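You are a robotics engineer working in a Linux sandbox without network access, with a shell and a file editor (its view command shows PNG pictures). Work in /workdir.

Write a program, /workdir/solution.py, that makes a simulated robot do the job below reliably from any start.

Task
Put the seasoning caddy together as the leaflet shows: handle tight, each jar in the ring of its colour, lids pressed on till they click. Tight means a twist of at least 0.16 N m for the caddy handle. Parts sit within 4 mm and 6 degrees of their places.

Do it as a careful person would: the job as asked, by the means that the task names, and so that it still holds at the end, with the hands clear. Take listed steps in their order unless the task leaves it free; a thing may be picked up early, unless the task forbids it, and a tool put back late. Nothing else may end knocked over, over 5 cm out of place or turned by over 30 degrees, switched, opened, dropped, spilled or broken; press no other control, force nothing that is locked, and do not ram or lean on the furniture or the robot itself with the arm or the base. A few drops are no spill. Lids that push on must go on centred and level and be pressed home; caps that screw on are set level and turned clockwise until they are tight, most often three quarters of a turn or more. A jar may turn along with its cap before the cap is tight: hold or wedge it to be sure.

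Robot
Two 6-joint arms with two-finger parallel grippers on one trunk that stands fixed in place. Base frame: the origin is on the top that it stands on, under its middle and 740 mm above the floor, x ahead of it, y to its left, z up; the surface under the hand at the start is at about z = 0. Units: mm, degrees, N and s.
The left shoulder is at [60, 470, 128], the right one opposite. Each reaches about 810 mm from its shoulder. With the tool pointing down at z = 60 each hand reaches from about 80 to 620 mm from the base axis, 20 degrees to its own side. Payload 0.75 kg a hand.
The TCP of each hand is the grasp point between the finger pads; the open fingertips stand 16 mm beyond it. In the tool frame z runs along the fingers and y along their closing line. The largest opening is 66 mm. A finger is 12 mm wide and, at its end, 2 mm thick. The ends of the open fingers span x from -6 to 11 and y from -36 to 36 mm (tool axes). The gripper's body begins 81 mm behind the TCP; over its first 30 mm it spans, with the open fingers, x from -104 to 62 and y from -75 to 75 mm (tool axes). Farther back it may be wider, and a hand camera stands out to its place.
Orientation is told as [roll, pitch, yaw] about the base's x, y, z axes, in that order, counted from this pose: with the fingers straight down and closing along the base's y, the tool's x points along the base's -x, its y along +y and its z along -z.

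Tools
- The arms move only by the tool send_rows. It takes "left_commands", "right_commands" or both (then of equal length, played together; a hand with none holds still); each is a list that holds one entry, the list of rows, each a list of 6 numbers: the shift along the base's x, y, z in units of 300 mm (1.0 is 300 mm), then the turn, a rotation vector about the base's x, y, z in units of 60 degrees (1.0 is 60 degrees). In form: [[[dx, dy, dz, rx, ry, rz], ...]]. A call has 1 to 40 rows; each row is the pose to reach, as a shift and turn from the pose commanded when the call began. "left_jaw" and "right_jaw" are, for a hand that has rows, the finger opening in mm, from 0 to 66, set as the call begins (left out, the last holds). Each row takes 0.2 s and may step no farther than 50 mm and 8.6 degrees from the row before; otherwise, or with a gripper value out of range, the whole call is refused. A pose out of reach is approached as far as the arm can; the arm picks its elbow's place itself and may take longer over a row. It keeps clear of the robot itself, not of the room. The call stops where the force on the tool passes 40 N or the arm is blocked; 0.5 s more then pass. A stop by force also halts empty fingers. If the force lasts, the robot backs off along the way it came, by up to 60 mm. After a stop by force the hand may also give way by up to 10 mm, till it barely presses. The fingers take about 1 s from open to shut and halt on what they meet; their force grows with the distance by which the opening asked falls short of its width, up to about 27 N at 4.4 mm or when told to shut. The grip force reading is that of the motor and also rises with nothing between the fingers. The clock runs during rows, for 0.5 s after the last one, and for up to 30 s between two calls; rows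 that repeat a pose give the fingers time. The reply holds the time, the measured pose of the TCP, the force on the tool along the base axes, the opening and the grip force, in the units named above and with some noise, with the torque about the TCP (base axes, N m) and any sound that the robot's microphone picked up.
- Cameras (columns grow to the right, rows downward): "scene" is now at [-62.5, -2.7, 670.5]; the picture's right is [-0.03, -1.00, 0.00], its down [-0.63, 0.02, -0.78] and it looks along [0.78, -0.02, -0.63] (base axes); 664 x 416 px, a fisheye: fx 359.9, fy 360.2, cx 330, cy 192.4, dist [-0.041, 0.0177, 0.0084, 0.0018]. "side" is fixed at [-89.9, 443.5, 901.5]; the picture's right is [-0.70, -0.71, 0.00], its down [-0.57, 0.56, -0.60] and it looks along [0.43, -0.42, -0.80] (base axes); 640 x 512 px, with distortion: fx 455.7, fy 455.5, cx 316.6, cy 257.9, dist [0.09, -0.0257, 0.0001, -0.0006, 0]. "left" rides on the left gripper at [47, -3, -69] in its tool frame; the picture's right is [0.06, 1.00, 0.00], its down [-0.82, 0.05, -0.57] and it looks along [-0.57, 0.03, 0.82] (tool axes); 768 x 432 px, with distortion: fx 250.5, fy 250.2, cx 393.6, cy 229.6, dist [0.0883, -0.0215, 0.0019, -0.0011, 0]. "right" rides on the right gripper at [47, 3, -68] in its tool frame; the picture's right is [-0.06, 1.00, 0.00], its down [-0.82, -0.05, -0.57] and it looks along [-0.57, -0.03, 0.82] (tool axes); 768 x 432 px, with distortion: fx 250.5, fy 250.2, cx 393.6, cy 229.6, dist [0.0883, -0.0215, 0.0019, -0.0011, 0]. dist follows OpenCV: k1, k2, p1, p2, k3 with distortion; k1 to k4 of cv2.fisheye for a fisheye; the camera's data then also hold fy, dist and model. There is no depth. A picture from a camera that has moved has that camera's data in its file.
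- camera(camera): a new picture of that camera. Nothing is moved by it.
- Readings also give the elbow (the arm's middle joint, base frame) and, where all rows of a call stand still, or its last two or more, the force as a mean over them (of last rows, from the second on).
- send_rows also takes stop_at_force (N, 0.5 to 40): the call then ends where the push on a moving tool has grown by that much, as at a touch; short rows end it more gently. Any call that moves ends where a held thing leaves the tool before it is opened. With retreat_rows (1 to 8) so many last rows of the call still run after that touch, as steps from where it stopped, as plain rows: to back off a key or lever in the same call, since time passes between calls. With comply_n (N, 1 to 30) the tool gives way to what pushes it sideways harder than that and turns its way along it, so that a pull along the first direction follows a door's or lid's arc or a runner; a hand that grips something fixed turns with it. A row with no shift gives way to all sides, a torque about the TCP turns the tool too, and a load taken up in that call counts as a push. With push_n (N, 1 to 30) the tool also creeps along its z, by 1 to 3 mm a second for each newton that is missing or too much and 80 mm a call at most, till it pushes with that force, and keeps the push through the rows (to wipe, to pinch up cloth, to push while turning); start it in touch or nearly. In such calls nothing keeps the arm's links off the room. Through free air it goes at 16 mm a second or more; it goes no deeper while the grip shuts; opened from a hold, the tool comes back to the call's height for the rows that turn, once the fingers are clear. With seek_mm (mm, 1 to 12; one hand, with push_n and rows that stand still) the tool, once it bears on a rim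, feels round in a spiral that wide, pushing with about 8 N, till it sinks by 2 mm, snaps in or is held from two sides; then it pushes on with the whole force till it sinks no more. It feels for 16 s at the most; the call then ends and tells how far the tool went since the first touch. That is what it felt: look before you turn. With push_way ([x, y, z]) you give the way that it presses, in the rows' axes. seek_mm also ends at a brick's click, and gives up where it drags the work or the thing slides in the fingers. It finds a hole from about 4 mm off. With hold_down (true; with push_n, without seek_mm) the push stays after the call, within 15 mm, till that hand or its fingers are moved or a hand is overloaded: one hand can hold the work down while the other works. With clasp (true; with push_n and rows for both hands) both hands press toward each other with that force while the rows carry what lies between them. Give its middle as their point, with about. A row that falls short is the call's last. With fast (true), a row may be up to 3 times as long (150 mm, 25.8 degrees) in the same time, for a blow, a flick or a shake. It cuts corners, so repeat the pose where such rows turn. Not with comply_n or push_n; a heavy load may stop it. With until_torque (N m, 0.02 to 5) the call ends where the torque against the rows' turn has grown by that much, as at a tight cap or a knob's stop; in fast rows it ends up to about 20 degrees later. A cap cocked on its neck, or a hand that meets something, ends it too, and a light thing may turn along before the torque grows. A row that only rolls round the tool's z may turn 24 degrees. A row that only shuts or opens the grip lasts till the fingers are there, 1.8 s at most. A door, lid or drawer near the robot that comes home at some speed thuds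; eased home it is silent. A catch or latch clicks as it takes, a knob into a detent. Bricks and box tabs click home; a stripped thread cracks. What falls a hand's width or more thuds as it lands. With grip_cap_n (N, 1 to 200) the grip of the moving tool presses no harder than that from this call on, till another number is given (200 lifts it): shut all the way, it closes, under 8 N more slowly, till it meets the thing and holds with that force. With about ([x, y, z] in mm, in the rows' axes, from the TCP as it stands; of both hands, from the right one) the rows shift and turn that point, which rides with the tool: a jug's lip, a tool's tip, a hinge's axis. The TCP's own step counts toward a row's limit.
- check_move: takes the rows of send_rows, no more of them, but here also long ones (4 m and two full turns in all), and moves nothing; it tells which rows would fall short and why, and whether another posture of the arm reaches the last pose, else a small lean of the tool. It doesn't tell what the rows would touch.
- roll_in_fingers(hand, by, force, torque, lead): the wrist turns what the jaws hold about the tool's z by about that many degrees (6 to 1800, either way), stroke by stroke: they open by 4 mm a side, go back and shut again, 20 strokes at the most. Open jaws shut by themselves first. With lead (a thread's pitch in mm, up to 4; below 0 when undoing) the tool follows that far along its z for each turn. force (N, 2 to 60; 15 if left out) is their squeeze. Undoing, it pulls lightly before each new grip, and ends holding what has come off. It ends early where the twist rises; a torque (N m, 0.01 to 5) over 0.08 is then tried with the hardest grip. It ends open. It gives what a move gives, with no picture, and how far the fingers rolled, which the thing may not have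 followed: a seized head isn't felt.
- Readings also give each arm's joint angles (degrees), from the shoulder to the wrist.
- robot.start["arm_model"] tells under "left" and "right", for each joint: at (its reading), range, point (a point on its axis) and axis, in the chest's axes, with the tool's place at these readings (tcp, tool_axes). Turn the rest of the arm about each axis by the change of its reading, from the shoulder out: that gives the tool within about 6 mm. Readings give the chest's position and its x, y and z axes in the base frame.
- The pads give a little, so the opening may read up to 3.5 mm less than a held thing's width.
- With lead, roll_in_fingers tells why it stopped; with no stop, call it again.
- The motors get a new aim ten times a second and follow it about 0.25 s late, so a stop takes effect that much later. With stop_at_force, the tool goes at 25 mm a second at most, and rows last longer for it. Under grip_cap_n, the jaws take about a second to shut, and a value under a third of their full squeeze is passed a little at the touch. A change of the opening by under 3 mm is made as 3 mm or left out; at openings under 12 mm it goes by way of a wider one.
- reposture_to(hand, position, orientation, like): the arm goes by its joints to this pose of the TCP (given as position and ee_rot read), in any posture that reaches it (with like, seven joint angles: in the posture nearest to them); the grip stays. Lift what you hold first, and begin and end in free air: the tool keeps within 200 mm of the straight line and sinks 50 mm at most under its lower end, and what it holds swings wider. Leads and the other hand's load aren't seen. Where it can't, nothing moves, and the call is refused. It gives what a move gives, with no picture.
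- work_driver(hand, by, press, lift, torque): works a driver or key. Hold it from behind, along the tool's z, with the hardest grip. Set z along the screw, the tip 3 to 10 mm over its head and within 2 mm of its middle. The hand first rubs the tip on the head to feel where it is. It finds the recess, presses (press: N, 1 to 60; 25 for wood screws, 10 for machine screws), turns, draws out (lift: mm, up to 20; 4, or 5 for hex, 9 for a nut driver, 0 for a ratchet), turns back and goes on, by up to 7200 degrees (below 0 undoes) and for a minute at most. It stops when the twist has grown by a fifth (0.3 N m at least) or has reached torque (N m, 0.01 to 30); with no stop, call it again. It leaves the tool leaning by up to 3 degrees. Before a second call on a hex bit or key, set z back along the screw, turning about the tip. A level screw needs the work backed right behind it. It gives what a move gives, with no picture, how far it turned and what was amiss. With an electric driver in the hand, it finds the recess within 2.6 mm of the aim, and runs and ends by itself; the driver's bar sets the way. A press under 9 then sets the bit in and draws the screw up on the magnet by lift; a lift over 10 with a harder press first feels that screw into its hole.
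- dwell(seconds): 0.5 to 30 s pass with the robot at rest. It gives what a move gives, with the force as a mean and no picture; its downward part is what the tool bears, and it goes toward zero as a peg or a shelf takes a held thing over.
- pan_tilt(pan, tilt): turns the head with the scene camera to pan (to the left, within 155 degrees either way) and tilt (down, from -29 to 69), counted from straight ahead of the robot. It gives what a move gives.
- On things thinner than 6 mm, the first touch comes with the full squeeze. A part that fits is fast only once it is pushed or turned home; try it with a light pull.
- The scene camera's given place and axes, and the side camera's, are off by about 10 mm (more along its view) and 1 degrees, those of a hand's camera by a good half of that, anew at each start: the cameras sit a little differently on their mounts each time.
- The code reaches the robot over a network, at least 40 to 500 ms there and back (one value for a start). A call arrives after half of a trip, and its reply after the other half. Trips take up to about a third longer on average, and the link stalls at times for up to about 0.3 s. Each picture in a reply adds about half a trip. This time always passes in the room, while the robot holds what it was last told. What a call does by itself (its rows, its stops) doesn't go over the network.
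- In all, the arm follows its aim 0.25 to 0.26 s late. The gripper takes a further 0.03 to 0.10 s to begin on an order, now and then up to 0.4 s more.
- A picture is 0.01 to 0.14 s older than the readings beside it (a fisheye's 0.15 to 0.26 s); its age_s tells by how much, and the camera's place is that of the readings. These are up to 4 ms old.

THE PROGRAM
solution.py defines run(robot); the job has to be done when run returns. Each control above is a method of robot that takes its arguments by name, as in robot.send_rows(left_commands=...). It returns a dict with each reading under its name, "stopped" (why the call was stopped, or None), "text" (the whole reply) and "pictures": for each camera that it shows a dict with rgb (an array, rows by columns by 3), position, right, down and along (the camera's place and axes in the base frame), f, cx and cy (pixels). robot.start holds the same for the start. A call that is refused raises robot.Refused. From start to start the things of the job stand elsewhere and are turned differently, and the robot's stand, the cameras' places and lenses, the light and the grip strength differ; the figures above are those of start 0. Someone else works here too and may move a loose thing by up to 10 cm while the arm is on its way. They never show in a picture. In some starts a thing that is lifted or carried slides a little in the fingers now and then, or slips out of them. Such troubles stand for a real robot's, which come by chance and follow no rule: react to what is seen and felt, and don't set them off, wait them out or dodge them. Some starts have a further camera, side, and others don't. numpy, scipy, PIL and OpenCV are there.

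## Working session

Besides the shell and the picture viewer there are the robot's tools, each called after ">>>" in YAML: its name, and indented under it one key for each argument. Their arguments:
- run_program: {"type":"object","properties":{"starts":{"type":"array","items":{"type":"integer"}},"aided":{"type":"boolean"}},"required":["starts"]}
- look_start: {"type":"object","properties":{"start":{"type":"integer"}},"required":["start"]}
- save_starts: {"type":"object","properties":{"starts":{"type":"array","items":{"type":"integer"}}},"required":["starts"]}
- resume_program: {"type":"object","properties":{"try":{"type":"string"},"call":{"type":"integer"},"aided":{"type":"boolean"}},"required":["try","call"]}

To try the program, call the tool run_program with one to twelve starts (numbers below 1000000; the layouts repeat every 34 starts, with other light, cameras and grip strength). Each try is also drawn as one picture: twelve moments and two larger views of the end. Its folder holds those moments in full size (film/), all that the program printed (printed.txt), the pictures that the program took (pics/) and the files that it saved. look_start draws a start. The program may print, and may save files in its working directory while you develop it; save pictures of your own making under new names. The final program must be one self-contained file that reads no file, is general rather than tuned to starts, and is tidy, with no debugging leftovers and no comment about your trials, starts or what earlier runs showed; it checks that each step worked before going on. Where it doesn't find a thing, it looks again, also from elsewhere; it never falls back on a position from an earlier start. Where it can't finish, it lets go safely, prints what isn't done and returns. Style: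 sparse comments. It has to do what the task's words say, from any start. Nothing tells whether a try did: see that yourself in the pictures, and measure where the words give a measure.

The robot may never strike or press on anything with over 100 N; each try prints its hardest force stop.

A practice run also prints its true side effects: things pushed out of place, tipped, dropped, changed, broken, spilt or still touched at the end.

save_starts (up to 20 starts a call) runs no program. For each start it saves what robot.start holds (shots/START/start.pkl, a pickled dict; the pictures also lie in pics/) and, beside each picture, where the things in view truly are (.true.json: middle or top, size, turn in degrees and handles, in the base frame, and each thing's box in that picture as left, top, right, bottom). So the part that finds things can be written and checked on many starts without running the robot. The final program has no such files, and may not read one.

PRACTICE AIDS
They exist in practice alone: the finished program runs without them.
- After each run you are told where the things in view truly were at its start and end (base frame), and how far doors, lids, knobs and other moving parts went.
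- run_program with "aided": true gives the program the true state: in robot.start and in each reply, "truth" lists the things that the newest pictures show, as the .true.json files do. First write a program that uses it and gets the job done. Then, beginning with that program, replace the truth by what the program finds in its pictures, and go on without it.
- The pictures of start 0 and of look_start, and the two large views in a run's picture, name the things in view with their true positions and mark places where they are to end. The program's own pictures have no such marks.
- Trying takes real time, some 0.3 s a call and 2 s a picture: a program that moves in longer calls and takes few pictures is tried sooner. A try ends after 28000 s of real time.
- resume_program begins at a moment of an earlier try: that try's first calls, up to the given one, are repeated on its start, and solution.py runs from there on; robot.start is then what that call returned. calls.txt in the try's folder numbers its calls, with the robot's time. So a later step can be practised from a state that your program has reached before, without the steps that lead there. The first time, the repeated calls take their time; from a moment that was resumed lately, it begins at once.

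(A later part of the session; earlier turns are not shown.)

```bash
cd /workdir && cat src/h_find* src/i_scout*
```

```text
# ---------------------------------------------------------------- finding things in pictures

COLOURS = ("green", "orange", "red", "white")
RING_TINTS = np.array([(-0.32, 0.88), (0.34, 0.55), (0.8, 0.2), (0.02, 0.04)])
FILL_TINTS = np.array([(-0.13, 0.55), (0.3, 0.43), (0.63, 0.34), (0.02, 0.1)])


def lying(heading, z, dip=0.0):
    return pose(spin(2, heading) @ spin(1, 90 - dip), (0, 0, z))


def laid(kind, heading):
    """A spacer or the handle on its side, with its middle over the origin."""
    return lying(heading, *((12, 4) if kind is HANDLE else (8, 0))) @ flat(*-kind.middle)


def rests(kind):
    """The ways in which a loose thing may rest on the table, on a mat or on a mat's edge."""
    level = [flat(0, 0, z) for z in (0, MAT_TOP)]
    if kind is SPACER:
        return np.array(level + [lying(a, z + 8) @ flat(0, 0, -13) for a in range(0, 180, 20) for z in (0, MAT_TOP)])
    if kind is HANDLE:
        return np.array(level + [lying(a, z + 8.5, dip) @ flat(0, 0, -7) for a in range(0, 360, 10) for z, dip in ((0, 5), (0, 12), (10, 5), (11, -4))])
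    return np.array(level + [pose(spin(2, a) @ spin(1, lean), (0, 0, z)) for a in range(0, 360, 45) for lean, z in ((13, 5), (24, 9))])


def patch(xs, ys, step):
    return np.array([(x, y, 0.0) for x in np.arange(xs[0], xs[1] + 1, step) for y in np.arange(ys[0], ys[1] + 1, step)])


def watchers(views, point, things, count=3, size=14.0):
    """The views that show a point best, among those with a free line of sight."""
    ranked = []
    for view in views:
        C = view.pose
        eye, local = C[:3, 3] - point, carry(inverse(C), point)
        if local[2] > 40 and eye[2] > 0.45 * norm(eye) and view.sees(view.pixels(local + size * np.c_[SIDES, np.zeros(4)])).all():
            ranked.append((norm(eye) ** 2 / eye[2], view, point + unit(eye) * np.arange(size, 170, 7)[:, None]))
    ranked.sort(key=lambda entry: entry[0])
    return list(itertools.islice((view for _, view, ray in ranked if gaps(things, ray, 5.0).min() > 0), count))


def mean_tint(views, points, plain=False):
    tints = np.concatenate([view.tint(points, plain) for view in views])
    tints = tints[~np.isnan(tints[:, 0])]
    return np.median(tints, 0) if len(tints) else np.zeros(2)


def match_colours(tints, known):
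    """Which of the known tints each of these is, none of them twice."""
    return min(itertools.permutations(range(len(known)), len(tints)), key=lambda order: np.sum((known[list(order)] - tints) ** 2))


def fill_tint(M, views):
    return mean_tint(views, carry(M, np.vstack([circle(10, z)[:, :3] for z in (25, 40)])), True)


def find_board(kind, poses, views, spots):
    """The score and pose of a large thing, looked for around each of these spots."""
    def nearest(M):
        return sorted(views, key=lambda view: norm(view.pose[:3, 3] - carry(M, kind.middle)))[:4]

    tries = [shifted(np.array(poses), spot) for spot in spots]
    tries = sorted((search(kind.shape, M, nearest(M[0]), grid(40, 5), 2.5) for M in tries), key=lambda t: -t[0])
    score, M = max((search(kind.shape, [pose(spin(2, a) @ M[:3, :3], M[:3, 3]) for a in (-4, -2, 0, 2, 4)], nearest(M), grid(8, 2), 1.2)
                    for _, M in tries[:4]), key=lambda t: t[0])
    return score, Fit(kind.shape, M, nearest(M), [5, 5, 0.01, 0.01, 0.01, 3], (3, 2, 1.5)).pose


def examine(kind, poses, views, half=8):
    """The score and pose of a loose thing that may be near one of these poses."""
    if len(poses) > 30:
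        M = search(kind.shape, poses[::5], views, grid(half, 4), 2.5)[1]
        poses = poses[poses[:, :3, 2] @ M[:3, 2] > 0.94]
    M = search(kind.shape, poses, views, grid(half, 2), 2.5)[1]
    spread = np.array([3, 3, 3, 6, 6, 6] if len(views) > 1 else [3, 3, 0.3, 2, 2, 6])
    M = Fit(kind.shape, M, views, spread, (4, 3, 2, 1.5)).pose
    if kind is not SPOON and abs(M[2, 2]) > 0.996:
        M = pose(turn(swing(M[:3, 2], UP * M[2, 2])) @ M[:3, :3], M[:3, 3])
        M = Fit(kind.shape, M, views, spread * [1, 1, 1, 0.01, 0.01, 1], (2, 1.5)).pose
    return likeness(kind, M, views), M


def likeness(kind, M, views):
    """How much the views look like this thing at this pose, by its outline and its colour."""
    score = search(kind.shape, [M], views, np.zeros((1, 3)), 1.2)[0]
    if kind in (SPACER, HANDLE):
        tints = np.concatenate([view.tint(carry(M, circle(4, 10)[:, :3])) for view in views])
        score += 0.3 * np.mean(tints[:, 1] > 0.75) - 0.1
    if kind is JAR:
        inside, around = ([np.log(sample(view.image(), view.project(carry(M, np.vstack(rings)[:, :3]))) + 8) for view in views]
                          for rings in ([circle(14, 45), circle(14, 20)], [circle(60, 25, gap=5)]))
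        strangeness = np.mean([np.median(norm(a[:, None] - b).min(1)) for a, b in zip(inside, around)])
        score += 2 * min(strangeness, 0.12) - 0.1
    return score


def vacant(kind, M, things):
    """Whether a thing at this pose keeps out of the others, and off the plate and the base."""
    axis = carry(M, np.linspace(4, kind.high[2] - 4, 6)[:, None] * UP)
    over = [np.abs(carry(inverse(thing.pose), axis)[:, :2]).max(1).min() for thing in things if thing.kind in (PLATE, BASE)]
    return gaps([thing for thing in things if thing.kind not in (MAT, RACK)], axis + UP).min() > 4 and min(over, default=99) > 80


def brass_spots(views, spots):
    """Those of the spots where some views show brass, the plainest first."""
    hits = []
    for view in views:
        points = spots + np.array([8, 16, 24])[:, None, None] * UP
        tint, eye = view.tint(points), view.pose[:3, 3] - spots
        brass = np.clip(tint[..., 1] - 0.8, 0, 0.4) * (np.abs(tint[..., 0] - 0.35) < 0.45)
        valid = (eye[:, 2] > 0.45 * norm(eye)) & (norm(eye) < 450) & (carry(inverse(view.pose), spots)[:, 2] > 40)
        hits.append(np.where(valid[None], brass, np.nan))
    seen = np.sum(~np.isnan(hits), 0)
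    strength, found = (np.nansum(hits, 0) / (seen + 1)).max(0), []
    while strength.max() > 0.03 and len(found) < 16:
        found.append(spots[strength.argmax()])
        strength[norm(spots - found[-1]) < 15] = 0
    return found


def hunt(kinds, views, xs, ys, things, least=0.36):
    """Loose things of these kinds within some bounds, the likeliest first. A kind is listed once for each that is wanted."""
    found, kinds, things, known = [], list(kinds), list(things), len(things)
    for kind in dict.fromkeys(kinds):
        if kind in (SPACER, HANDLE):
            spots = patch(xs, ys, 4)
            spots = brass_spots(views, spots[gaps([thing for thing in things if thing.kind is not MAT], spots + 28 * UP, 3.0) > 2])
        else:
            near = [(spot, watchers(views, spot + 15 * UP + kind.middle, things)) for spot in patch(xs, ys, 44)]
            tries = [search(kind.shape, [flat(*spot[:2], 5)], best, grid(24, 4), 2.5) for spot, best in near if best]
            spots = []
            for _, M in sorted(tries, key=lambda t: -t[0]):
                if len(spots) < 12 and all(norm(M[:2, 3] - spot[:2]) > 20 for spot in spots) and vacant(kind, M, things):
                    spots.append(M[:3, 3] * [1, 1, 0])
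        for spot in spots:
            best = watchers(views, spot + (45 if kind is JAR else 22) * UP, things, 4)
            if best:
                found.append((*examine(kind, shifted(rests(kind), spot), best), kind, best))
    for score, M, kind, best in sorted(found, key=lambda t: -t[0]):
        if kind in kinds and score > least and vacant(kind, M, things):
            kinds.remove(kind)
            things.append(Thing(kind, M))
            things[-1].tint = fill_tint(M, best)
            things[-1].score = score  #DBG
    return things[known:]


class Scout(Cell):
    """Calibrates the arms, finds the things and keeps track of them."""

    LOOSE = [JAR] * 4 + [LID] * 4 + [SPACER] * 4 + [HANDLE]

    def glance(self, pan, tilt):
        """Rough places of the plate, the base and the leaflet, from the head."""
        self.robot.pan_tilt(pan=pan, tilt=tilt)
        self.robot.dwell(seconds=0.5)
        head = View(self.robot.camera(camera="scene")["pictures"]["scene"])
        yaws = range(-45, 45, 6)
        score, plate = find_board(PLATE, [flat(0, 0, z, a) for a in yaws for z in (26, 46)], [head], patch((160, 480), (-480, 480), 80))
        spots = patch((160, 480), (-480, 480), 10)
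        spots = spots[norm(spots[:, :2] - plate[:2, 3]) > 170]
        red = np.nan_to_num(head.tint(spots[:, None] + grid(80, 20) + BOARD_TOP * UP)[..., 0])
        spot = spots[np.minimum(red, np.percentile(red, 95)).mean(1).argmax()]
        base = find_board(BASE, [flat(0, 0, plate[2, 3] - 36, a) for a in yaws], [head], [spot])[1]
        leaflet = find_board(LEAFLET, [flat(0, 0, 0, a) @ LEAFLET_LEAN for a in (-4, 0, 4)], [head], patch((460, 540), (-320, 320), 80))[1]
        dbg('glance', score, plate[:3, 3], base[:3, 3], (leaflet @ inverse(LEAFLET_LEAN))[:3, 3])  #DBG
        if score < 0.35:
            raise Retry("the plate is not to be seen")
        self.plate = Thing(PLATE, flat(*plate[:2, 3], MAT_TOP + 26, yaw_of(plate)))
        self.base = Thing(BASE, flat(*base[:2, 3], 0, yaw_of(base)))
        self.things = self.all_of(TRUNK, ARM_FOOT) + [self.plate, self.base]
        self.set_leaflet(shifted(leaflet, [-20, 0, 0]))

    def set_leaflet(self, M):
        self.things = [thing for thing in self.things if thing.kind not in (LEAFLET, WALLS)]
        self.things += [Thing(LEAFLET, M), Thing(WALLS, flat(*(M @ inverse(LEAFLET_LEAN))[:2, 3]))]

    def sight(self, view, thing, wide=False):
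        """Enters a view of the plate or the base into the calibration."""
        M = self.rig.place_of(thing.mark)
        points = carry(M, 80 * np.c_[np.r_[CORNERS, SIDES], np.zeros(8)])
        view.unmask()
        self.rig.forget(view, thing.mark)
        local = carry(inverse(view.pose), points)
        if view.sees(view.pixels(local)).sum() < 3 or local[:, 2].min() < 50 or norm(local).mean() > 420:
            return False
        if wide:
            turns = [M @ flat(0, 0, z, a) for a in range(-12, 13, 4) for z in (-12, 0, 12)]
            M = search(thing.kind.shape, turns, [view], grid(66, 3), 2.5)[1]
        fit = Fit(thing.kind.shape, M, [view], [20, 20, 20, 5, 5, 5], (9, 7, 5, 3, 2, 1.5) if wide else (4, 3, 2, 1.5))
        if wide: dbg('sight', view.arm.side, thing.name, fit.share, fit.count)  #DBG
        if fit.share > (0.65 if thing is self.plate else 0.5):
            self.rig.add(view, thing.mark, fit)
            return True
        return False

    def refit(self, views):
        for _ in range(2):
            for view, thing in itertools.product(views, (self.plate, self.base)):
                self.sight(view, thing)
            self.rig.solve()
        for thing in (self.plate, self.base):
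            thing.pose = self.rig.place_of(thing.mark)
        dbg('refit', np.sort(self.rig.strain)[::-1].round(), self.arms[0].errors, self.arms[1].errors)  #DBG

    def calibrate(self):
        """Each hand looks at the plate and at the base with its wrist turned in many ways."""
        self.rig, views = Rig(self.arms), []
        for thing in (self.plate, self.base):
            thing.mark = self.rig.mark(thing.pose)
        for arm in sorted(self.arms, key=lambda arm: norm(arm.shoulder - self.plate.pose[:3, 3])):
            good = 0
            for thing, count in zip(sorted((self.plate, self.base), key=lambda thing: norm(arm.shoulder - thing.pose[:3, 3])), (5, 2)):
                middle = self.rig.place_of(thing.mark)[:3, 3]
                T = np.concatenate([self.vantages(arm, middle, distance, (-30, -10, 10, 28)) for distance in (250, 300)])
                for goal in spread_out(arm, T, count):
                    self.travel(arm, goal, 66)
                    views.append(self.shoot(arm))
                    if self.sight(views[-1], thing, wide=True):
                        self.rig.solve()
                        good += 1
            if good < 3:
                raise Retry("too few good views to calibrate the " + arm.side + " hand")
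        self.refit(views)
        if np.median(self.rig.strain) > 30:
            raise Retry("the views of the plate and the base don't agree")
        return views

    def survey(self, nudge=0.0):
        """Pictures of the whole table."""
        views = []
        for arm in sorted(self.arms, key=lambda arm: arm.parked):
            for row, out in enumerate((40, 250, 460)):
                for x in (170, 330, 490)[::(-1) ** row]:
                    target = np.array([x, self.base.pose[1, 3] + np.sign(arm.shoulder[1]) * (out + nudge), 0])
                    views += self.look(target, 270, (nudge, nudge), [arm])
        return views

    def take_stock(self):
        """Finds everything that the job needs."""
        for arm in self.arms[::-1]:
            self.park(arm)
        for pan, tilt in ((0, 58), (12, 50), (-12, 50)):
            try:
                self.glance(pan, tilt)
                views = self.calibrate()
                break
            except Retry as why:
                dbg('RETRY', why)  #DBG
                for arm in self.arms:
                    arm.errors = np.zeros(18)
                    self.park(arm)
        else:
            raise GiveUp("the plate and the base were not found")
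        self.floor = 135.0
        views += self.survey()
        self.refit(views)
        self.find_fixtures(views)
        self.read_plate(views)
        self.floor = 85.0
        self.find_missing(views)

    def find_fixtures(self, views):
        turns = [flat(0, 0, 0, a) for a in range(-12, 13, 4)]
        mat = find_board(MAT, turns, views, grid(80, 80) + self.plate.pose[:3, 3] * [1, 1, 0])[1]
        spots = [spot for spot in patch((360, 520), (-560, 480), 80) if norm(spot - mat[:3, 3]) > 280]
        score, rack = find_board(RACK, turns, views, spots)
        if score < 0.3:
            raise GiveUp("the spoons' rack was not found")
        leaflet = self.all_of(LEAFLET)[0].pose
        self.set_leaflet(find_board(LEAFLET, [leaflet], views, [np.array([20, 0, 0])])[1])
        self.things += [Thing(MAT, mat), Thing(RACK, rack)]
        for hole in RACK_HOLES:
            turns = [rack @ flat(*hole, MAT_TOP, a) for a in range(0, 360, 20)]
            best = watchers(views, carry(turns[0], [0, 0, 96]), self.things, 5)
            if best:
                score, M = examine(SPOON, np.array(turns), best, 6)
                dbg('spoon', score, M[:3, 3], yaw_of(M), lean_of(M))  #DBG
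                self.things += [Thing(SPOON, M)] * int(score > 0.2)

    def read_plate(self, views):
        """Turns the plate's frame so that the orange ring has its place in the leaflet, and notes the rings' colours."""
        best = watchers(views, self.plate.pose[:3, 3], [], 6)
        tints = [mean_tint(best, carry(self.plate.pose, circle(30.5, 0, *ring)[:, :3])) for ring in RINGS]
        colours = [COLOURS[i] for i in match_colours(np.array(tints), RING_TINTS)]
        quarters = colours.index("orange") - 1
        self.plate.pose = self.plate.pose @ flat(0, 0, 0, 90 * quarters)
        self.rings = dict(zip(np.roll(colours, -quarters), RINGS))
        self.base.pose = self.base.pose @ flat(0, 0, 0, -90 * round((yaw_of(self.base.pose) + 90) / 90))
        dbg('plate', yaw_of(self.plate.pose), 'base', yaw_of(self.base.pose), list(map(str, self.rings)))  #DBG

    def missing(self):
        kinds = list(self.LOOSE)
        for thing in self.all_of(*kinds):
            kinds.remove(thing.kind)
        return kinds

    def find_missing(self, views, xs=(90, 620), ys=(-760, 760)):
        """Enters the loose things that these views show and that aren't known yet."""
        found = hunt(self.missing(), views, xs, ys, self.things)
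        jars = [thing for thing in found if thing.kind is JAR]
        free = [i for i, colour in enumerate(COLOURS) if colour not in [jar.colour for jar in self.all_of(JAR)]]
        for jar, i in zip(jars, match_colours(np.array([jar.tint for jar in jars]).reshape(-1, 2), FILL_TINTS[free])):
            jar.colour = COLOURS[free[i]]
        for thing in found: dbg('found', thing.name, getattr(thing, 'colour', ''), thing.score, thing.middle, lean_of(thing.pose))  #DBG
        self.things += found

    def look_about(self, middle):
        return [view for aside in ((-90, 0), (50, 90), (50, -90)) for view in self.look(middle * [1, 1, 0], 280, aside)]

    def find_again(self, thing):
        """Looks for a thing that isn't where it was thought to be, first near that place."""
        x, y, _ = middle = thing.middle
        self.things.remove(thing)
        self.find_missing(self.look_about(middle), (x - 150, x + 150), (y - 150, y + 150))

    def find_all(self, kind):
        for nudge in (50, -50):
            if kind in self.missing():
                self.find_missing(self.survey(nudge))

    def move_caddy(self, M):
        """Notes a new pose of the base; what is built on it goes along."""
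        change = M @ inverse(self.base.pose)
        for thing in self.things:
            if thing.done or thing is self.base:
                thing.pose = change @ thing.pose

    def find_large(self, thing):
        """Looks anew for the plate or the base. On the base, the plate stands for both."""
        shown = self.plate if self.plate.done else thing
        views = self.look_about(shown.pose[:3, 3])
        turns = [shown.pose @ flat(0, 0, 0, a) for a in range(-42, 45, 6)]
        score, M = find_board(shown.kind, turns, views, grid(80, 80))
        dbg('find_large', shown.name, score, apart(M, shown.pose))  #DBG
        if score < 0.3:
            raise Retry("the " + shown.name + " is not to be seen")
        if shown is self.base or shown.done:
            self.move_caddy(M @ inverse(shown.pose) @ self.base.pose)
        else:
            shown.pose = M


def spread_out(arm, T, count):
    """Some of these poses that differ most at the wrist, in the order of its roll."""
    if not len(T):
        return T
    q = arm.joints(T)[:, 3:] * [1, 1, 0.25]
    picks = [np.argmax(norm(q - q.mean(0)))]
    while len(picks) < min(count, len(T)):
        picks.append(np.argmax(norm(q[:, None] - q[picks]).min(1)))
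    return T[sorted(picks, key=lambda i: -q[i, 2] * np.sign(arm.q[5]))]
```

```bash
cd /workdir && cat dev/dbg.py dev/x3.py dev/ex.py dev/e8.py dev/s.sh dev/log.sh; cat dev/rec.py
```

```text
import pickle
DBG={'out':None,'robot':None,'arm':None}
def _fmt(x):
    if isinstance(x,(np.ndarray,)): return '['+' '.join(f'{v:.1f}'.rstrip('0').rstrip('.').replace('-0','0') if abs(v)<.05 else (f'{v:.1f}' if abs(v)<100 else f'{v:.0f}') for v in x.ravel().astype(float))+']'
    if isinstance(x,(float,np.floating)): return f'{x:.2f}'
    return str(x)
def dbg(*a,to='out'):
    if DBG.get(to): print(getattr(DBG['robot'],'n',''),*map(_fmt,a),file=DBG[to],flush=True)
def overlay(view,items,size=None,zoom=2,gamma=.8):
    im=(255*(view.picture['rgb'][...,::-1]/255.)**gamma).astype(np.uint8); U=[]
    for shape,M in items:
        T=inverse(view.pose)@M; P,_=shape.edges(inverse(T)[:3,3]); U.append(view.pixels(carry(T,P)))
    if size=='auto':
        u=np.clip(U[0],0,im.shape[1::-1]) if len(U[0]) else np.array([[384,216.]]); size=max(np.ptp(u,axis=0).max()*1.3,160); zoom=420/size; o=(u.min(0)+u.max(0))/2-size/2
    elif size: o=(U[0].min(0)+U[0].max(0))/2-size/2
    else: o=np.zeros(2)
    W=(int(size*zoom+.5),)*2 if size else (int(im.shape[1]*zoom),int(im.shape[0]*zoom))
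    im=cv2.warpAffine(im,np.array([[zoom,0,-o[0]*zoom],[0,zoom,-o[1]*zoom]]),W,flags=cv2.INTER_CUBIC)
    for u in U:
        for p,s in zip(u,view.sees(u)): cv2.circle(im,tuple(((p-o)*zoom*16).astype(int).tolist()),14,(255,255,0) if s else (0,0,255),-1,cv2.LINE_AA,4)
    return im
def show(view,tag,*items):
    if DBG['out'] and DBG['robot']:
        im=overlay(view,items,'auto'); s=f"{DBG['robot'].n} {tag}"
        cv2.putText(im,s,(3,14),0,.5,(0,0,0),3); cv2.putText(im,s,(3,14),0,.5,(0,255,255),1)
        cv2.imwrite(f"ov_{DBG['robot'].n:04d}_{tag}.jpg",im)
class _P(pickle.Pickler):
    def persistent_id(s,o):
        if o is DBG['robot']: return 'robot'
        if isinstance(o,Kind): return 'K'+[k for k,v in globals().items() if v is o][0]
        if isinstance(o,type) and globals().get(o.__name__) is o: return 'K'+o.__name__
class _U(pickle.Unpickler):
    def persistent_load(s,i): return DBG['robot'] if i=='robot' else globals()[i[1:]]
def checkpoint(job):
    if DBG['out'] and hasattr(DBG['robot'],'f'):
        with open(f"ck_{DBG['robot'].n}.pkl",'wb') as f: _P(f).dump(job)
def restore(path):
    return _U(open(path,'rb')).load()
TNAME={'base':'caddy base','plate':'holder plate','spacer':'spacer','handle':'handle','jar':' jar','lid':'lid','spoon':'spoon'}
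def versus(kind,M):
    t=DBG.get('truth')
    if not t: return ''
    t=t['things'] if isinstance(t,dict) else t
    c=carry(M,[0,0,(kind.low[2]+kind.high[2])/2]); t=[x for x in t if x['name'].endswith(TNAME[kind.name])]
    if not t: return 'T?'
    x=min(t,key=lambda x:norm(c-x['centre']))
    return 'T'+_fmt(c-x['centre'])+f" tilt {lean_of(M):.0f}/{x['tilt']}"+(f" yaw {wrap(yaw_of(M)-x['yaw'],90):.1f}" if kind.name in('base','plate','spoon') else '')
_run=run
def run(robot):
    import traceback
    robot=Rec(robot); DBG.update(out=open('out.txt','w'),arm=open('arm.txt','w'),robot=robot)
    try:
        if RESUME:
            robot.n=int(RESUME.split('_')[-1][:-4]); job=restore(RESUME)
            if 'experiment' in globals(): experiment(job,robot)
            else: job.work()
        else: _run(robot)
    except Exception:
        dbg(traceback.format_exc()); print(traceback.format_exc()[-300:])
    import resource; dbg('mem',resource.getrusage(0).ru_maxrss//1024,'cpu',resource.getrusage(0).ru_utime)
def adopt(job,robot):
    for a in job.arms: a.note(robot.start); a.anchor(); a.load=None; a.parked=False
    for a in job.arms: a.rise(20)
    job.arms[0].parked=True
def tell(robot,arm,*names):
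    r=robot.camera(camera=arm.side); t=r['truth']; t=t['things'] if isinstance(t,dict) else t
    dbg('TRUTH',[{k:v for k,v in x.items() if k not in('box','size')} for x in t if x['name'] in names])
    return View(r['pictures'][arm.side],arm)
def refresh(job):
    done=[[s.thing for s in seats] for k,seats in job.todo]; job.todo=job.steps()
    for (k,seats),d in zip(job.todo,done):
        for s,t in zip(seats,d): s.thing=t
def adopt(job,robot):
    for a in job.arms: a.note(robot.start); a.anchor(); a.load=None; a.parked=False
    for a in job.arms: a.rise(20)
    job.arms[0].parked=True
def tell(robot,arm,*names):
    r=robot.camera(camera=arm.side); t=r['truth']; t=t['things'] if isinstance(t,dict) else t
    dbg('TRUTH',[{k:v for k,v in x.items() if k not in('box','size')} for x in t if x['name'] in names])
    return View(r['pictures'][arm.side],arm)
def refresh(job):
    done=[[s.thing for s in seats] for k,seats in job.todo]; job.todo=job.steps()
    for (k,seats),d in zip(job.todo,done):
        for s,t in zip(seats,d): s.thing=t
def experiment(job,robot):
    refresh(job)
    for k in (4,5): job.fill(*job.todo[k])
    checkpoint(job)
    for a in job.arms: job.park(a)
#!/bin/bash
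# s.sh run [from [to]]: short log
awk -v a=${2:-0} -v b=${3:-99999} '($1+0>=a && $1+0<=b) || $1 !~ /^[0-9]/' $1/out.txt | grep -v "travel.*margin [0-9]\| arrive \| press \| sink \| sight \|  caddy 0\.[5-9]\|^[0-9]* found\|^[0-9]* spoon\|refit" | sed 's/\.0\b//g; s/  */ /g' | cut -c1-${W:-150}
#!/bin/bash
# log.sh run from to [file]
awk -v a=$2 -v b=$3 '($1+0>=a && $1+0<=b) || $1 !~ /^[0-9]/' $1/${4:-out}.txt | grep -v "travel.*margin [0-9]" | cut -c1-${W:-170}
import pickle, numpy as np, os, cv2
class Rec:
    def __init__(s,robot):
        s.r=robot; s.Refused=robot.Refused; s.start=robot.start; s.n=0
        s.f=open('log.pkl','wb'); s.put('start',{},robot.start)
    def put(s,name,k,r):
        d=dict(r); d['pictures']={}
        for c,p in r.get('pictures',{}).items():
            q={a:b for a,b in p.items() if a!='rgb'}
            q['jpg']=cv2.imencode('.jpg',p['rgb'][...,::-1],[cv2.IMWRITE_JPEG_QUALITY,98,cv2.IMWRITE_JPEG_SAMPLING_FACTOR,cv2.IMWRITE_JPEG_SAMPLING_FACTOR_444])[1]
            d['pictures'][c]=q
        pickle.dump((s.n,name,k,d),s.f); s.f.flush()
    def __getattr__(s,name):
        def call(**k):
            s.n+=1
            r=getattr(s.r,name)(**k); s.put(name,k,r); return r
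        return call
def load(path,pics=True):
    out=[]
    with open(path if path.endswith('.pkl') else path+'/log.pkl','rb') as f:
        while True:
            try: e=pickle.load(f)
            except EOFError: break
            if pics:
                for p in e[3]['pictures'].values(): p['rgb']=cv2.imdecode(p.pop('jpg'),1)[...,::-1].copy()
            out.append(e)
    return out
```

```bash
cd /workdir && ls runs/023_start5/ | grep ov_ | awk -F_ '$2+0>523' | tr '\n' ' ' ; cat dev/ov.py dev/pics.py; W=140 dev/s.sh runs/023_start5 523 600
```

```text
ov_0525_spot.jpg ov_0532_caddy.jpg ov_0532_load.jpg ov_0548_spot.jpg ov_0550_spot.jpg ov_0558_caddy.jpg ov_0558_load.jpg ov_0575_spot.jpg ov_0578_spot.jpg ov_0587_caddy.jpg ov_0587_load.jpg ov_0604_spot.jpg ov_0606_spot.jpg ov_0613_caddy.jpg ov_0613_load.jpg ov_0639_caddy.jpg ov_0639_load.jpg ov_0672_caddy.jpg ov_0672_load.jpg ov_0693_spot.jpg ov_0695_spot.jpg ov_0709_spot.jpg ov_0717_caddy.jpg ov_0717_load.jpg ov_0746_caddy.jpg ov_0746_load.jpg ov_0779_caddy.jpg ov_0779_load.jpg ov_0817_caddy.jpg ov_0817_load.jpg ov_0819_caddy.jpg ov_0819_load.jpg ov_0857_caddy.jpg ov_0857_load.jpg import sys,glob,cv2,numpy as np
run=sys.argv[1]; fs=[f for a in sys.argv[2:] for f in sorted(glob.glob(f'{run}/ov_{int(a):04d}_*.jpg' if a.isdigit() else f'{run}/ov_*{a}*.jpg'))]
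S=420 if len(fs)<=6 else 320 if len(fs)<=12 else 250; cols=min(len(fs),1280//S)
ims=[cv2.resize(cv2.imread(f),(S,S),interpolation=cv2.INTER_AREA) for f in fs[:25]]
while len(ims)%cols: ims.append(0*ims[0])
cv2.imwrite('/workdir/view/a.png',np.vstack([np.hstack(ims[i:i+cols]) for i in range(0,len(ims),cols)]))
import sys; sys.path.insert(0,'/workdir/dev')
from rec import load
import cv2, numpy as np
run=sys.argv[1]; scale=float(sys.argv[2]); ns=[int(a) for a in sys.argv[3:]]
ims=[]
for n,name,k,r in load(run,False):
    if n in ns and r['pictures']:
        p=list(r['pictures'].values())[0]; im=cv2.imdecode(p['jpg'],1); im=(255*(im/255.)**.8).astype(np.uint8)
        im=cv2.resize(im,(int(768*scale),int(432*scale)),interpolation=cv2.INTER_AREA); cv2.putText(im,str(n),(3,14),0,.5,(0,255,255)); ims.append(im)
cols=max(1,int(2/scale+.01))
while len(ims)%cols: ims.append(0*ims[0])
cv2.imwrite('/workdir/view/a.png',np.vstack([np.hstack(ims[i:i+cols]) for i in range(0,len(ims),cols)]))
523 spot lid 0.65 [0.4 -0.1 -0.5 0 0 0.1] T[0.1 -5.5 2.8] tilt 0/0
523 PUT lid True 999.00
523 plan spoon [418 -385 64.5] 0.13 right hold 13 cost 0.00 0.00 0.00 to [226 -130 25.8] 0.00 True
525 spot spoon 0.51 [-0.4 -1.4 0 -0.6 0.3 2.1] T[-2.4 -5.8 -0.5] tilt 1/0 yaw -0.1
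529 closed 6.70 [-0.3 0.3 1.5 -0.1 0 -0.1]
532 load 6.70 0.66 29 [-0.5 -0.3 0.1 -0.3 -0.6 0.6] 0.67 30 [-0.6 -0.1 2 -0.6 4.9 -0.8] T[0.5 -3.3 -0.1] tilt 1/1 yaw -1
544 probe [0 0] [0.2 0.2 -31.3]
548 spot spoon 0.41 [-2.1 8 0 -0.9 1.3 -4.1] T[0.7 6.4 7.6] tilt 2/0 yaw -5.5
548 PUT spoon False 1035.00
548 plan spoon [417 -455 64.4] 0.22 right hold 13 cost 0.00 0.00 0.00 to [296 -209 25.6] 0.01 True
550 spot spoon 0.58 [-0.1 -0.9 0 -0.6 -0.2 1.9] T[-3.5 -5.6 -0.6] tilt 0/0 yaw 0.3
555 closed 6.40 [-1.4 0.2 0.9 -0.1 -0.1 0.1]
558 load 6.40 0.73 25 [0.4 -0.2 0.5 -0.5 1.2 1.8] 0.52 28 [1.3 -0.1 0.7 0.3 8.4 -0.2] T[1.4 -3.9 0.6] tilt 1/0 yaw -1.9
571 probe [0 0] [-0.6 -0.5 -32.2]
575 spot spoon 0.33 [-3.3 -1.3 0 -0.6 0.4 0] T[-2.4 -4.2 7.6] tilt 1/0 yaw -2.5
575 PUT spoon True 1074.30
575 plan spoon [418 -315 64.8] 0.45 right hold 4 cost 0.00 0.00 0.00 to [374 -139 25.6] 0.02 True
578 spot spoon 0.29 [-5.9 -1.4 0 -0.1 0.5 1.3] T[-6.1 -6.6 -0.2] tilt 1/0 yaw 0.6
584 closed 6.70 [0.2 1.1 0 -0.3 -0.1 -0.1]
587 load 6.40 0.55 23 [0.9 0.1 0.5 0.6 0.6 0.3] 0.36 33 [-3.6 -0.3 9.2 0.2 15.6 -0.1] T[0.3 -5.2 0.5] tilt 1/1 yaw -0.7
600 probe [0 0] [-0.9 1.6 -31.2]
 File "solution.py", line 1559, in fill
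 self.put(arm, stop)
 ~~~~~~~~^^^^^^^^^^^
 File "solution.py", line 1483, in put
 self.check_caddy(view)
 ~~~~~~~~~~~~~~~~^^^^^^
 File "solution.py", line 1469, in check_caddy
 raise Retry("the caddy is not where it was", self.base)
<run_path>.Retry: the caddy is not where it was

During handling of the above exception, another exception occurred:

Traceback (most recent call last):
 File "solution.py", line 1714, in run
 if 'experiment' in globals(): experiment(job,robot)
 ~~~~~~~~~~^^^^^^^^^^^
 File "solution.py", line 1734, in experiment
 for k in (4,5): job.fill(*job.todo[k])
 ~~~~~~~~^^^^^^^^^^^^^^
 File "solution.py", line 1566, in fill
 self.recover(why.doubted)
 ~~~~~~~~~~~~^^^^^^^^^^^^^
 File "solution.py", line 1595, in recover
 self.set_down(arm)
 ~~~~~~~~~~~~~^^^^^
 File "solution.py", line 1590, in set_down
 self.put(arm, seats[np.argmin(costs)])
 ~~~~~~~~^^^^^^^^^^^^^^^^^^^^^^^^^^^^^^
 File "solution.py", line 1483, in put
 self.check_caddy(view)
 ~~~~~~~~~~~~~~~~^^^^^^
 File "solution.py", line 1469, in check_caddy
 raise Retry("the caddy is not where it was", self.base)
<run_path>.Retry: the caddy is not where it was
```

```bash
cd /workdir && python3 dev/ov.py runs/023_start5 525 532 550 558 578 587
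```

```text
(no output)
```

View /workdir/view/a.png

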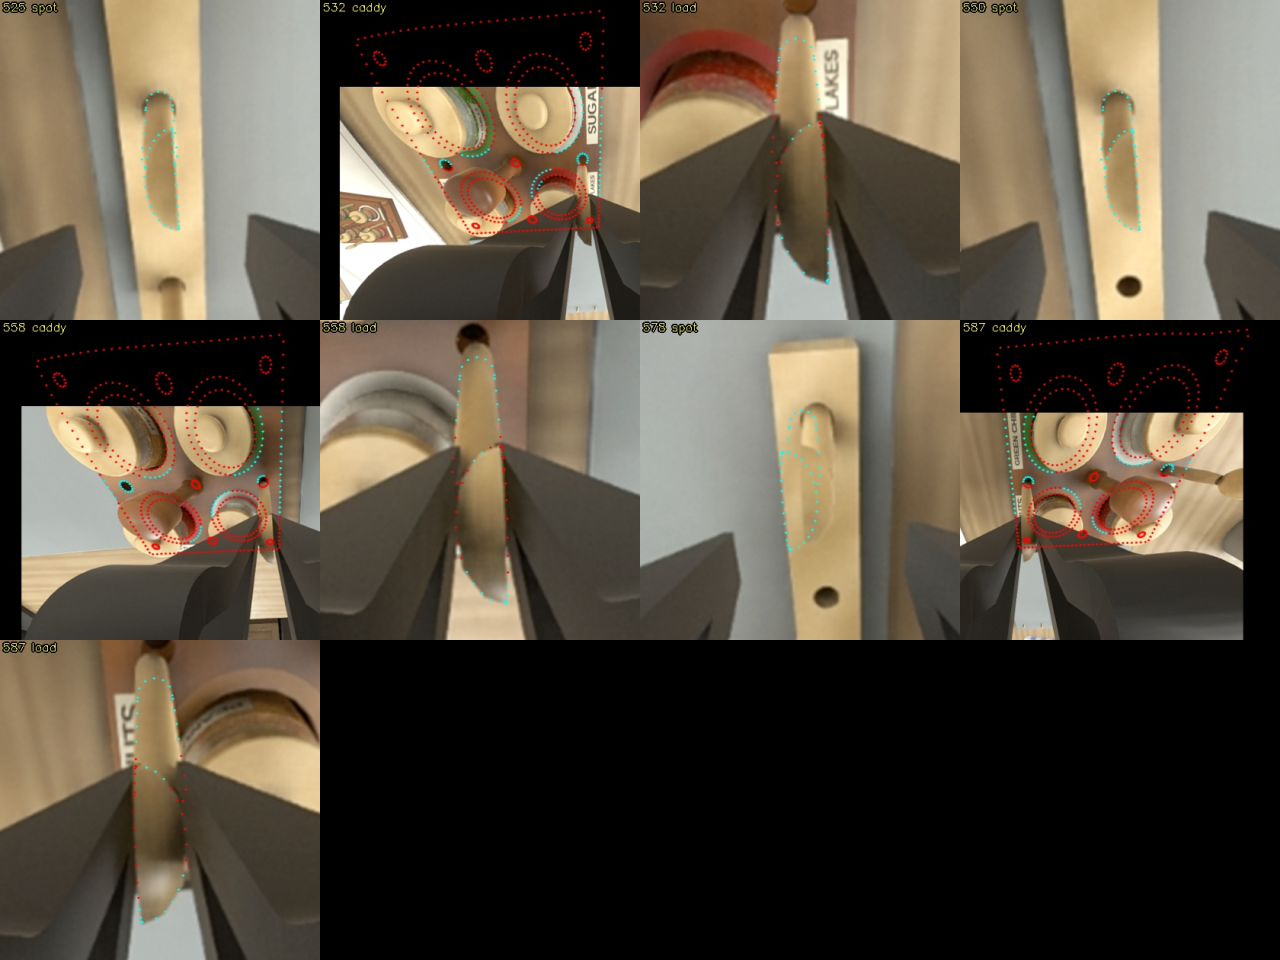

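```bash
cd /workdir && python3 dev/pics.py runs/023_start5 0.83 532 548 575 578 604 606
```

```text
(no output)
```

View /workdir/view/a.png

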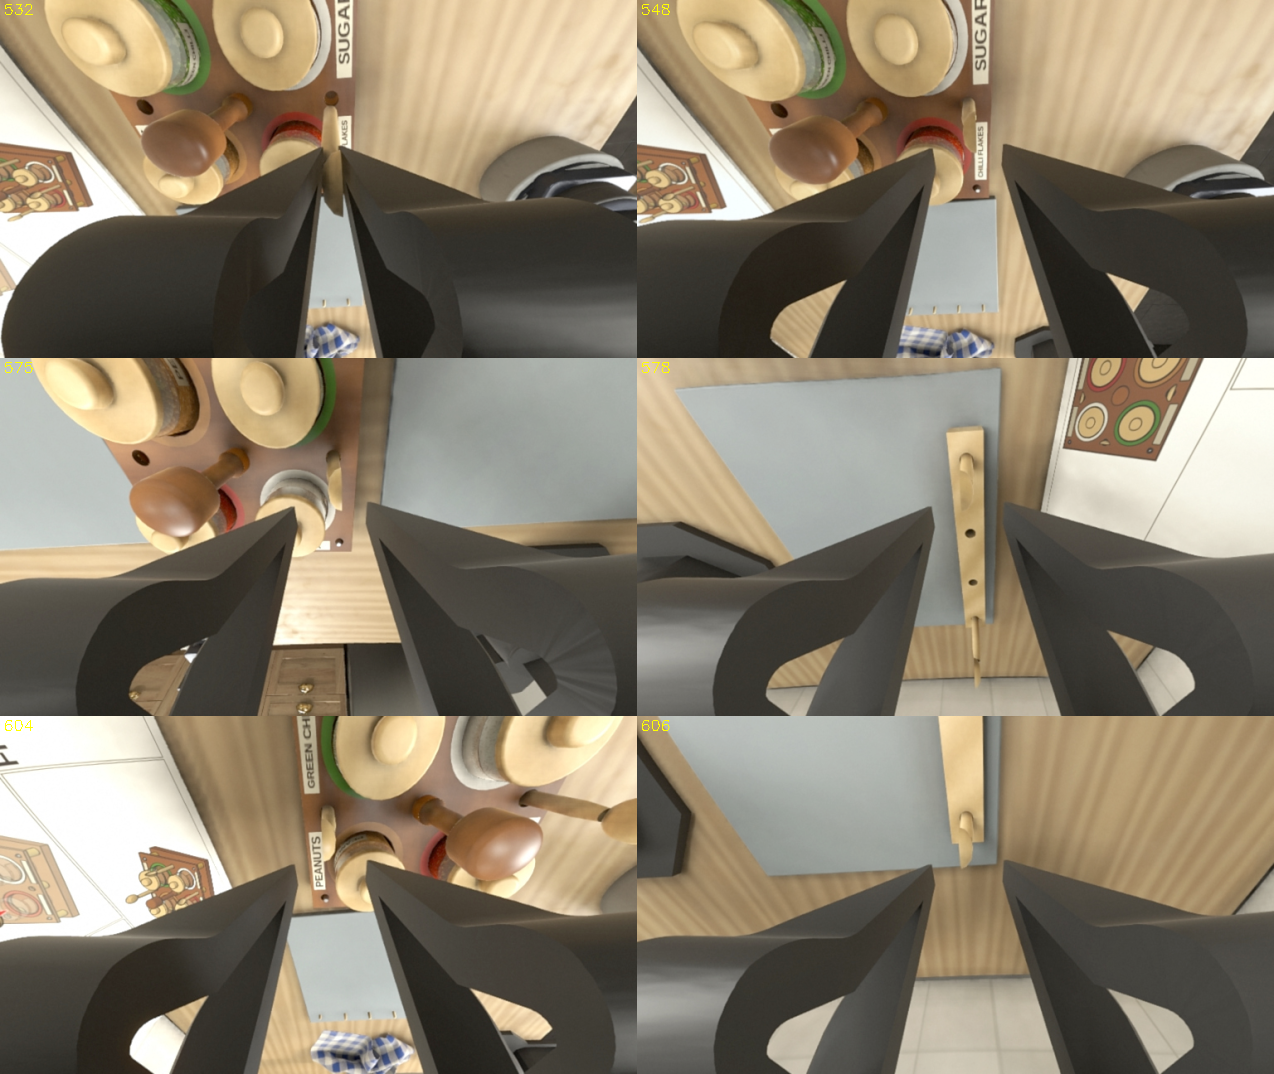

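```bash
cd /workdir && cat dev/e7.py | tail -32; cut -c1-260 runs/021_start5/out.txt | tail -22; ls runs | tail -30 | tr '\n' ' '; du -sh runs; df -h /workdir | tail -1
```

```text
    for a in job.arms: a.rise(20)
    job.arms[0].parked=True
def tell(robot,arm,*names):
    r=robot.camera(camera=arm.side); t=r['truth']; t=t['things'] if isinstance(t,dict) else t
    dbg('TRUTH',[{k:v for k,v in x.items() if k not in('box','size')} for x in t if x['name'] in names])
    return View(r['pictures'][arm.side],arm)
def refresh(job):
    done=[[s.thing for s in seats] for k,seats in job.todo]; job.todo=job.steps()
    for (k,seats),d in zip(job.todo,done):
        for s,t in zip(seats,d): s.thing=t
def experiment(job,robot):
    handle=job.all_of(HANDLE)[0]; arm=job.arms[1]; handle.pose=job.todo[2][1][0].pose
    hold=pose(DOWNWARD,84*UP)
    job.grasp(arm,handle,hold,27.5); q=arm.q.copy(); q=arm.meant.copy()
    for stroke in range(6):
        arm.set_jaw(44)
        q[5]=arm.q[5]
        arm.run(np.linspace(q,np.r_[q[:5],-150],40),learn=0.0); q[5]=-150
        arm.set_jaw(0); stop=None
        while q[5]<149 and not stop:
            aims=arm.aim+np.arange(1,13)[:,None]*[0,0,0,0,0,5.0]; q[5]+=60; arm.meant=q.copy()
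            r=arm.send(aims,until_torque=0.25); stop=r['stopped']
            dbg('turn',arm.q[5],arm.tool[:3,3],arm.force,100*np.array(r['right_wrist_torque']),arm.width,stop,[l for l in r["text"].split("\n") if "sound" in l or "heard" in l])
        tell(robot,arm,'caddy handle','caddy base')
        if stop: break
    for i in range(6):
        aims=arm.aim+np.array([1,2,2,2])[:,None]*[0,0,0,0,0,1.5]
        r=arm.send(aims)
        dbg('more',arm.q[5],arm.tool[:3,3],arm.force,100*np.array(r['right_wrist_torque']),arm.width,r['stopped'],[l for l in r["text"].split("\n") if "sound" in l or "heard" in l])
    tell(robot,arm,'caddy handle','caddy base')
    arm.set_jaw(46); arm.rise(50)
    checkpoint(job)
282 turn -90.85 [300 -134 133] [0.6 1.3 3.8] [6.0 -14.0 16.0] 26.40 None []
283 turn -30.86 [299 -135 132] [1.4 0.7 4.6] [-7.0 21.0 13.0] 26.40 None []
284 turn 29.27 [299 -134 132] [-1.1 -0.3 0.1] [18.0 17.0 10.0] 26.40 None []
285 turn 89.42 [298 -133 132] [-0.4 -0.6 0.3] [15.0 10.0 9.0] 26.40 None []
286 turn 149.51 [299 -133 132] [1.1 2.1 0.8] [-1.0 34.0 7.0] 26.40 None []
287 TRUTH [{'name': 'caddy base', 'centre': [299.0, -130.0, 31.0], 'yaw': -93.0, 'tilt': 0, 'foot_top_z': [0.0, 62.0]}, {'name': 'caddy handle', 'centre': [299.0, -130.0, 98.0], 'yaw': 2.0, 'tilt': 0, 'foot_top_z': [51.0, 145.0]}]
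291 turn -90.87 [300 -134 133] [-1.3 -3.8 -0.8] [28.0 -13.0 10.0] 26.40 None []
292 turn -30.60 [299 -135 132] [-0.5 -1.5 0.7] [-5.0 24.0 18.0] 26.40 None []
293 turn 29.32 [299 -134 132] [-2.9 -3.5 0.7] [15.0 13.0 11.0] 26.40 None []
294 turn 89.63 [299 -134 132] [-0.2 0.7 0.7] [4.0 11.0 9.0] 26.40 None []
295 turn 148.63 [299 -133 133] [-0.5 -0.5 0.2] [4.0 -1.0 41.0] 26.40 None []
296 TRUTH [{'name': 'caddy base', 'centre': [299.0, -130.0, 31.0], 'yaw': -93.0, 'tilt': 0, 'foot_top_z': [0.0, 62.0]}, {'name': 'caddy handle', 'centre': [299.0, -130.0, 97.0], 'yaw': 96.0, 'tilt': 0, 'foot_top_z': [50.0, 144.0]}]
300 turn -137.91 [300 -134 133] [-1.7 -0.9 -0.4] [9.0 -14.0 -29.0] 26.40 stopped in row 4 (right hand): the torque grew by the amount asked; the commanded pose is now the measured one []
301 TRUTH [{'name': 'caddy base', 'centre': [299.0, -130.0, 31.0], 'yaw': -93.0, 'tilt': 0, 'foot_top_z': [0.0, 62.0]}, {'name': 'caddy handle', 'centre': [299.0, -130.0, 97.0], 'yaw': 96.0, 'tilt': 0, 'foot_top_z': [50.0, 144.0]}]
302 more -136.62 [300 -134 133] [0.7 2.1 1.2] [0 11.0 45.0] 26.40 None []
303 more -133.82 [300 -134 133] [1.7 1.1 0.9] [5.0 1.0 44.0] 26.40 None []
304 more -130.64 [300 -134 133] [0.5 -1.2 0] [2.0 1.0 32.0] 26.40 None []
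305 more -127.47 [300 -134 133] [2.8 1.8 0.8] [-11.0 0 28.0] 26.40 None []
306 more -124.48 [300 -134 133] [1.3 -0.2 -0.8] [10.0 0 28.0] 26.40 None []
307 more -121.79 [300 -134 133] [-2.8 -3.3 -0.3] [19.0 -8.0 37.0] 26.40 None []
308 TRUTH [{'name': 'caddy base', 'centre': [299.0, -130.0, 31.0], 'yaw': -93.0, 'tilt': 0, 'foot_top_z': [0.0, 62.0]}, {'name': 'caddy handle', 'centre': [299.0, -130.0, 97.0], 'yaw': 95.0, 'tilt': 0, 'foot_top_z': [50.0, 144.0]}]
310 mem 120 cpu 0.86
008_start27 009_start0 009_start1 009_start10 009_start16 009_start17 009_start2 009_start24 009_start29 009_start3 009_start31 009_start4 009_start8 010_start2 010_start5 011_start12 011_start5 012_start12 012_start5 013_start5 014_start5 015_start5 016_start5 017_start5 018_start5 019_start5 020_start5 021_start5 022_start5 023_start5 936M	runs
/dev/vda        252G  2.6G   79G   4% /
```

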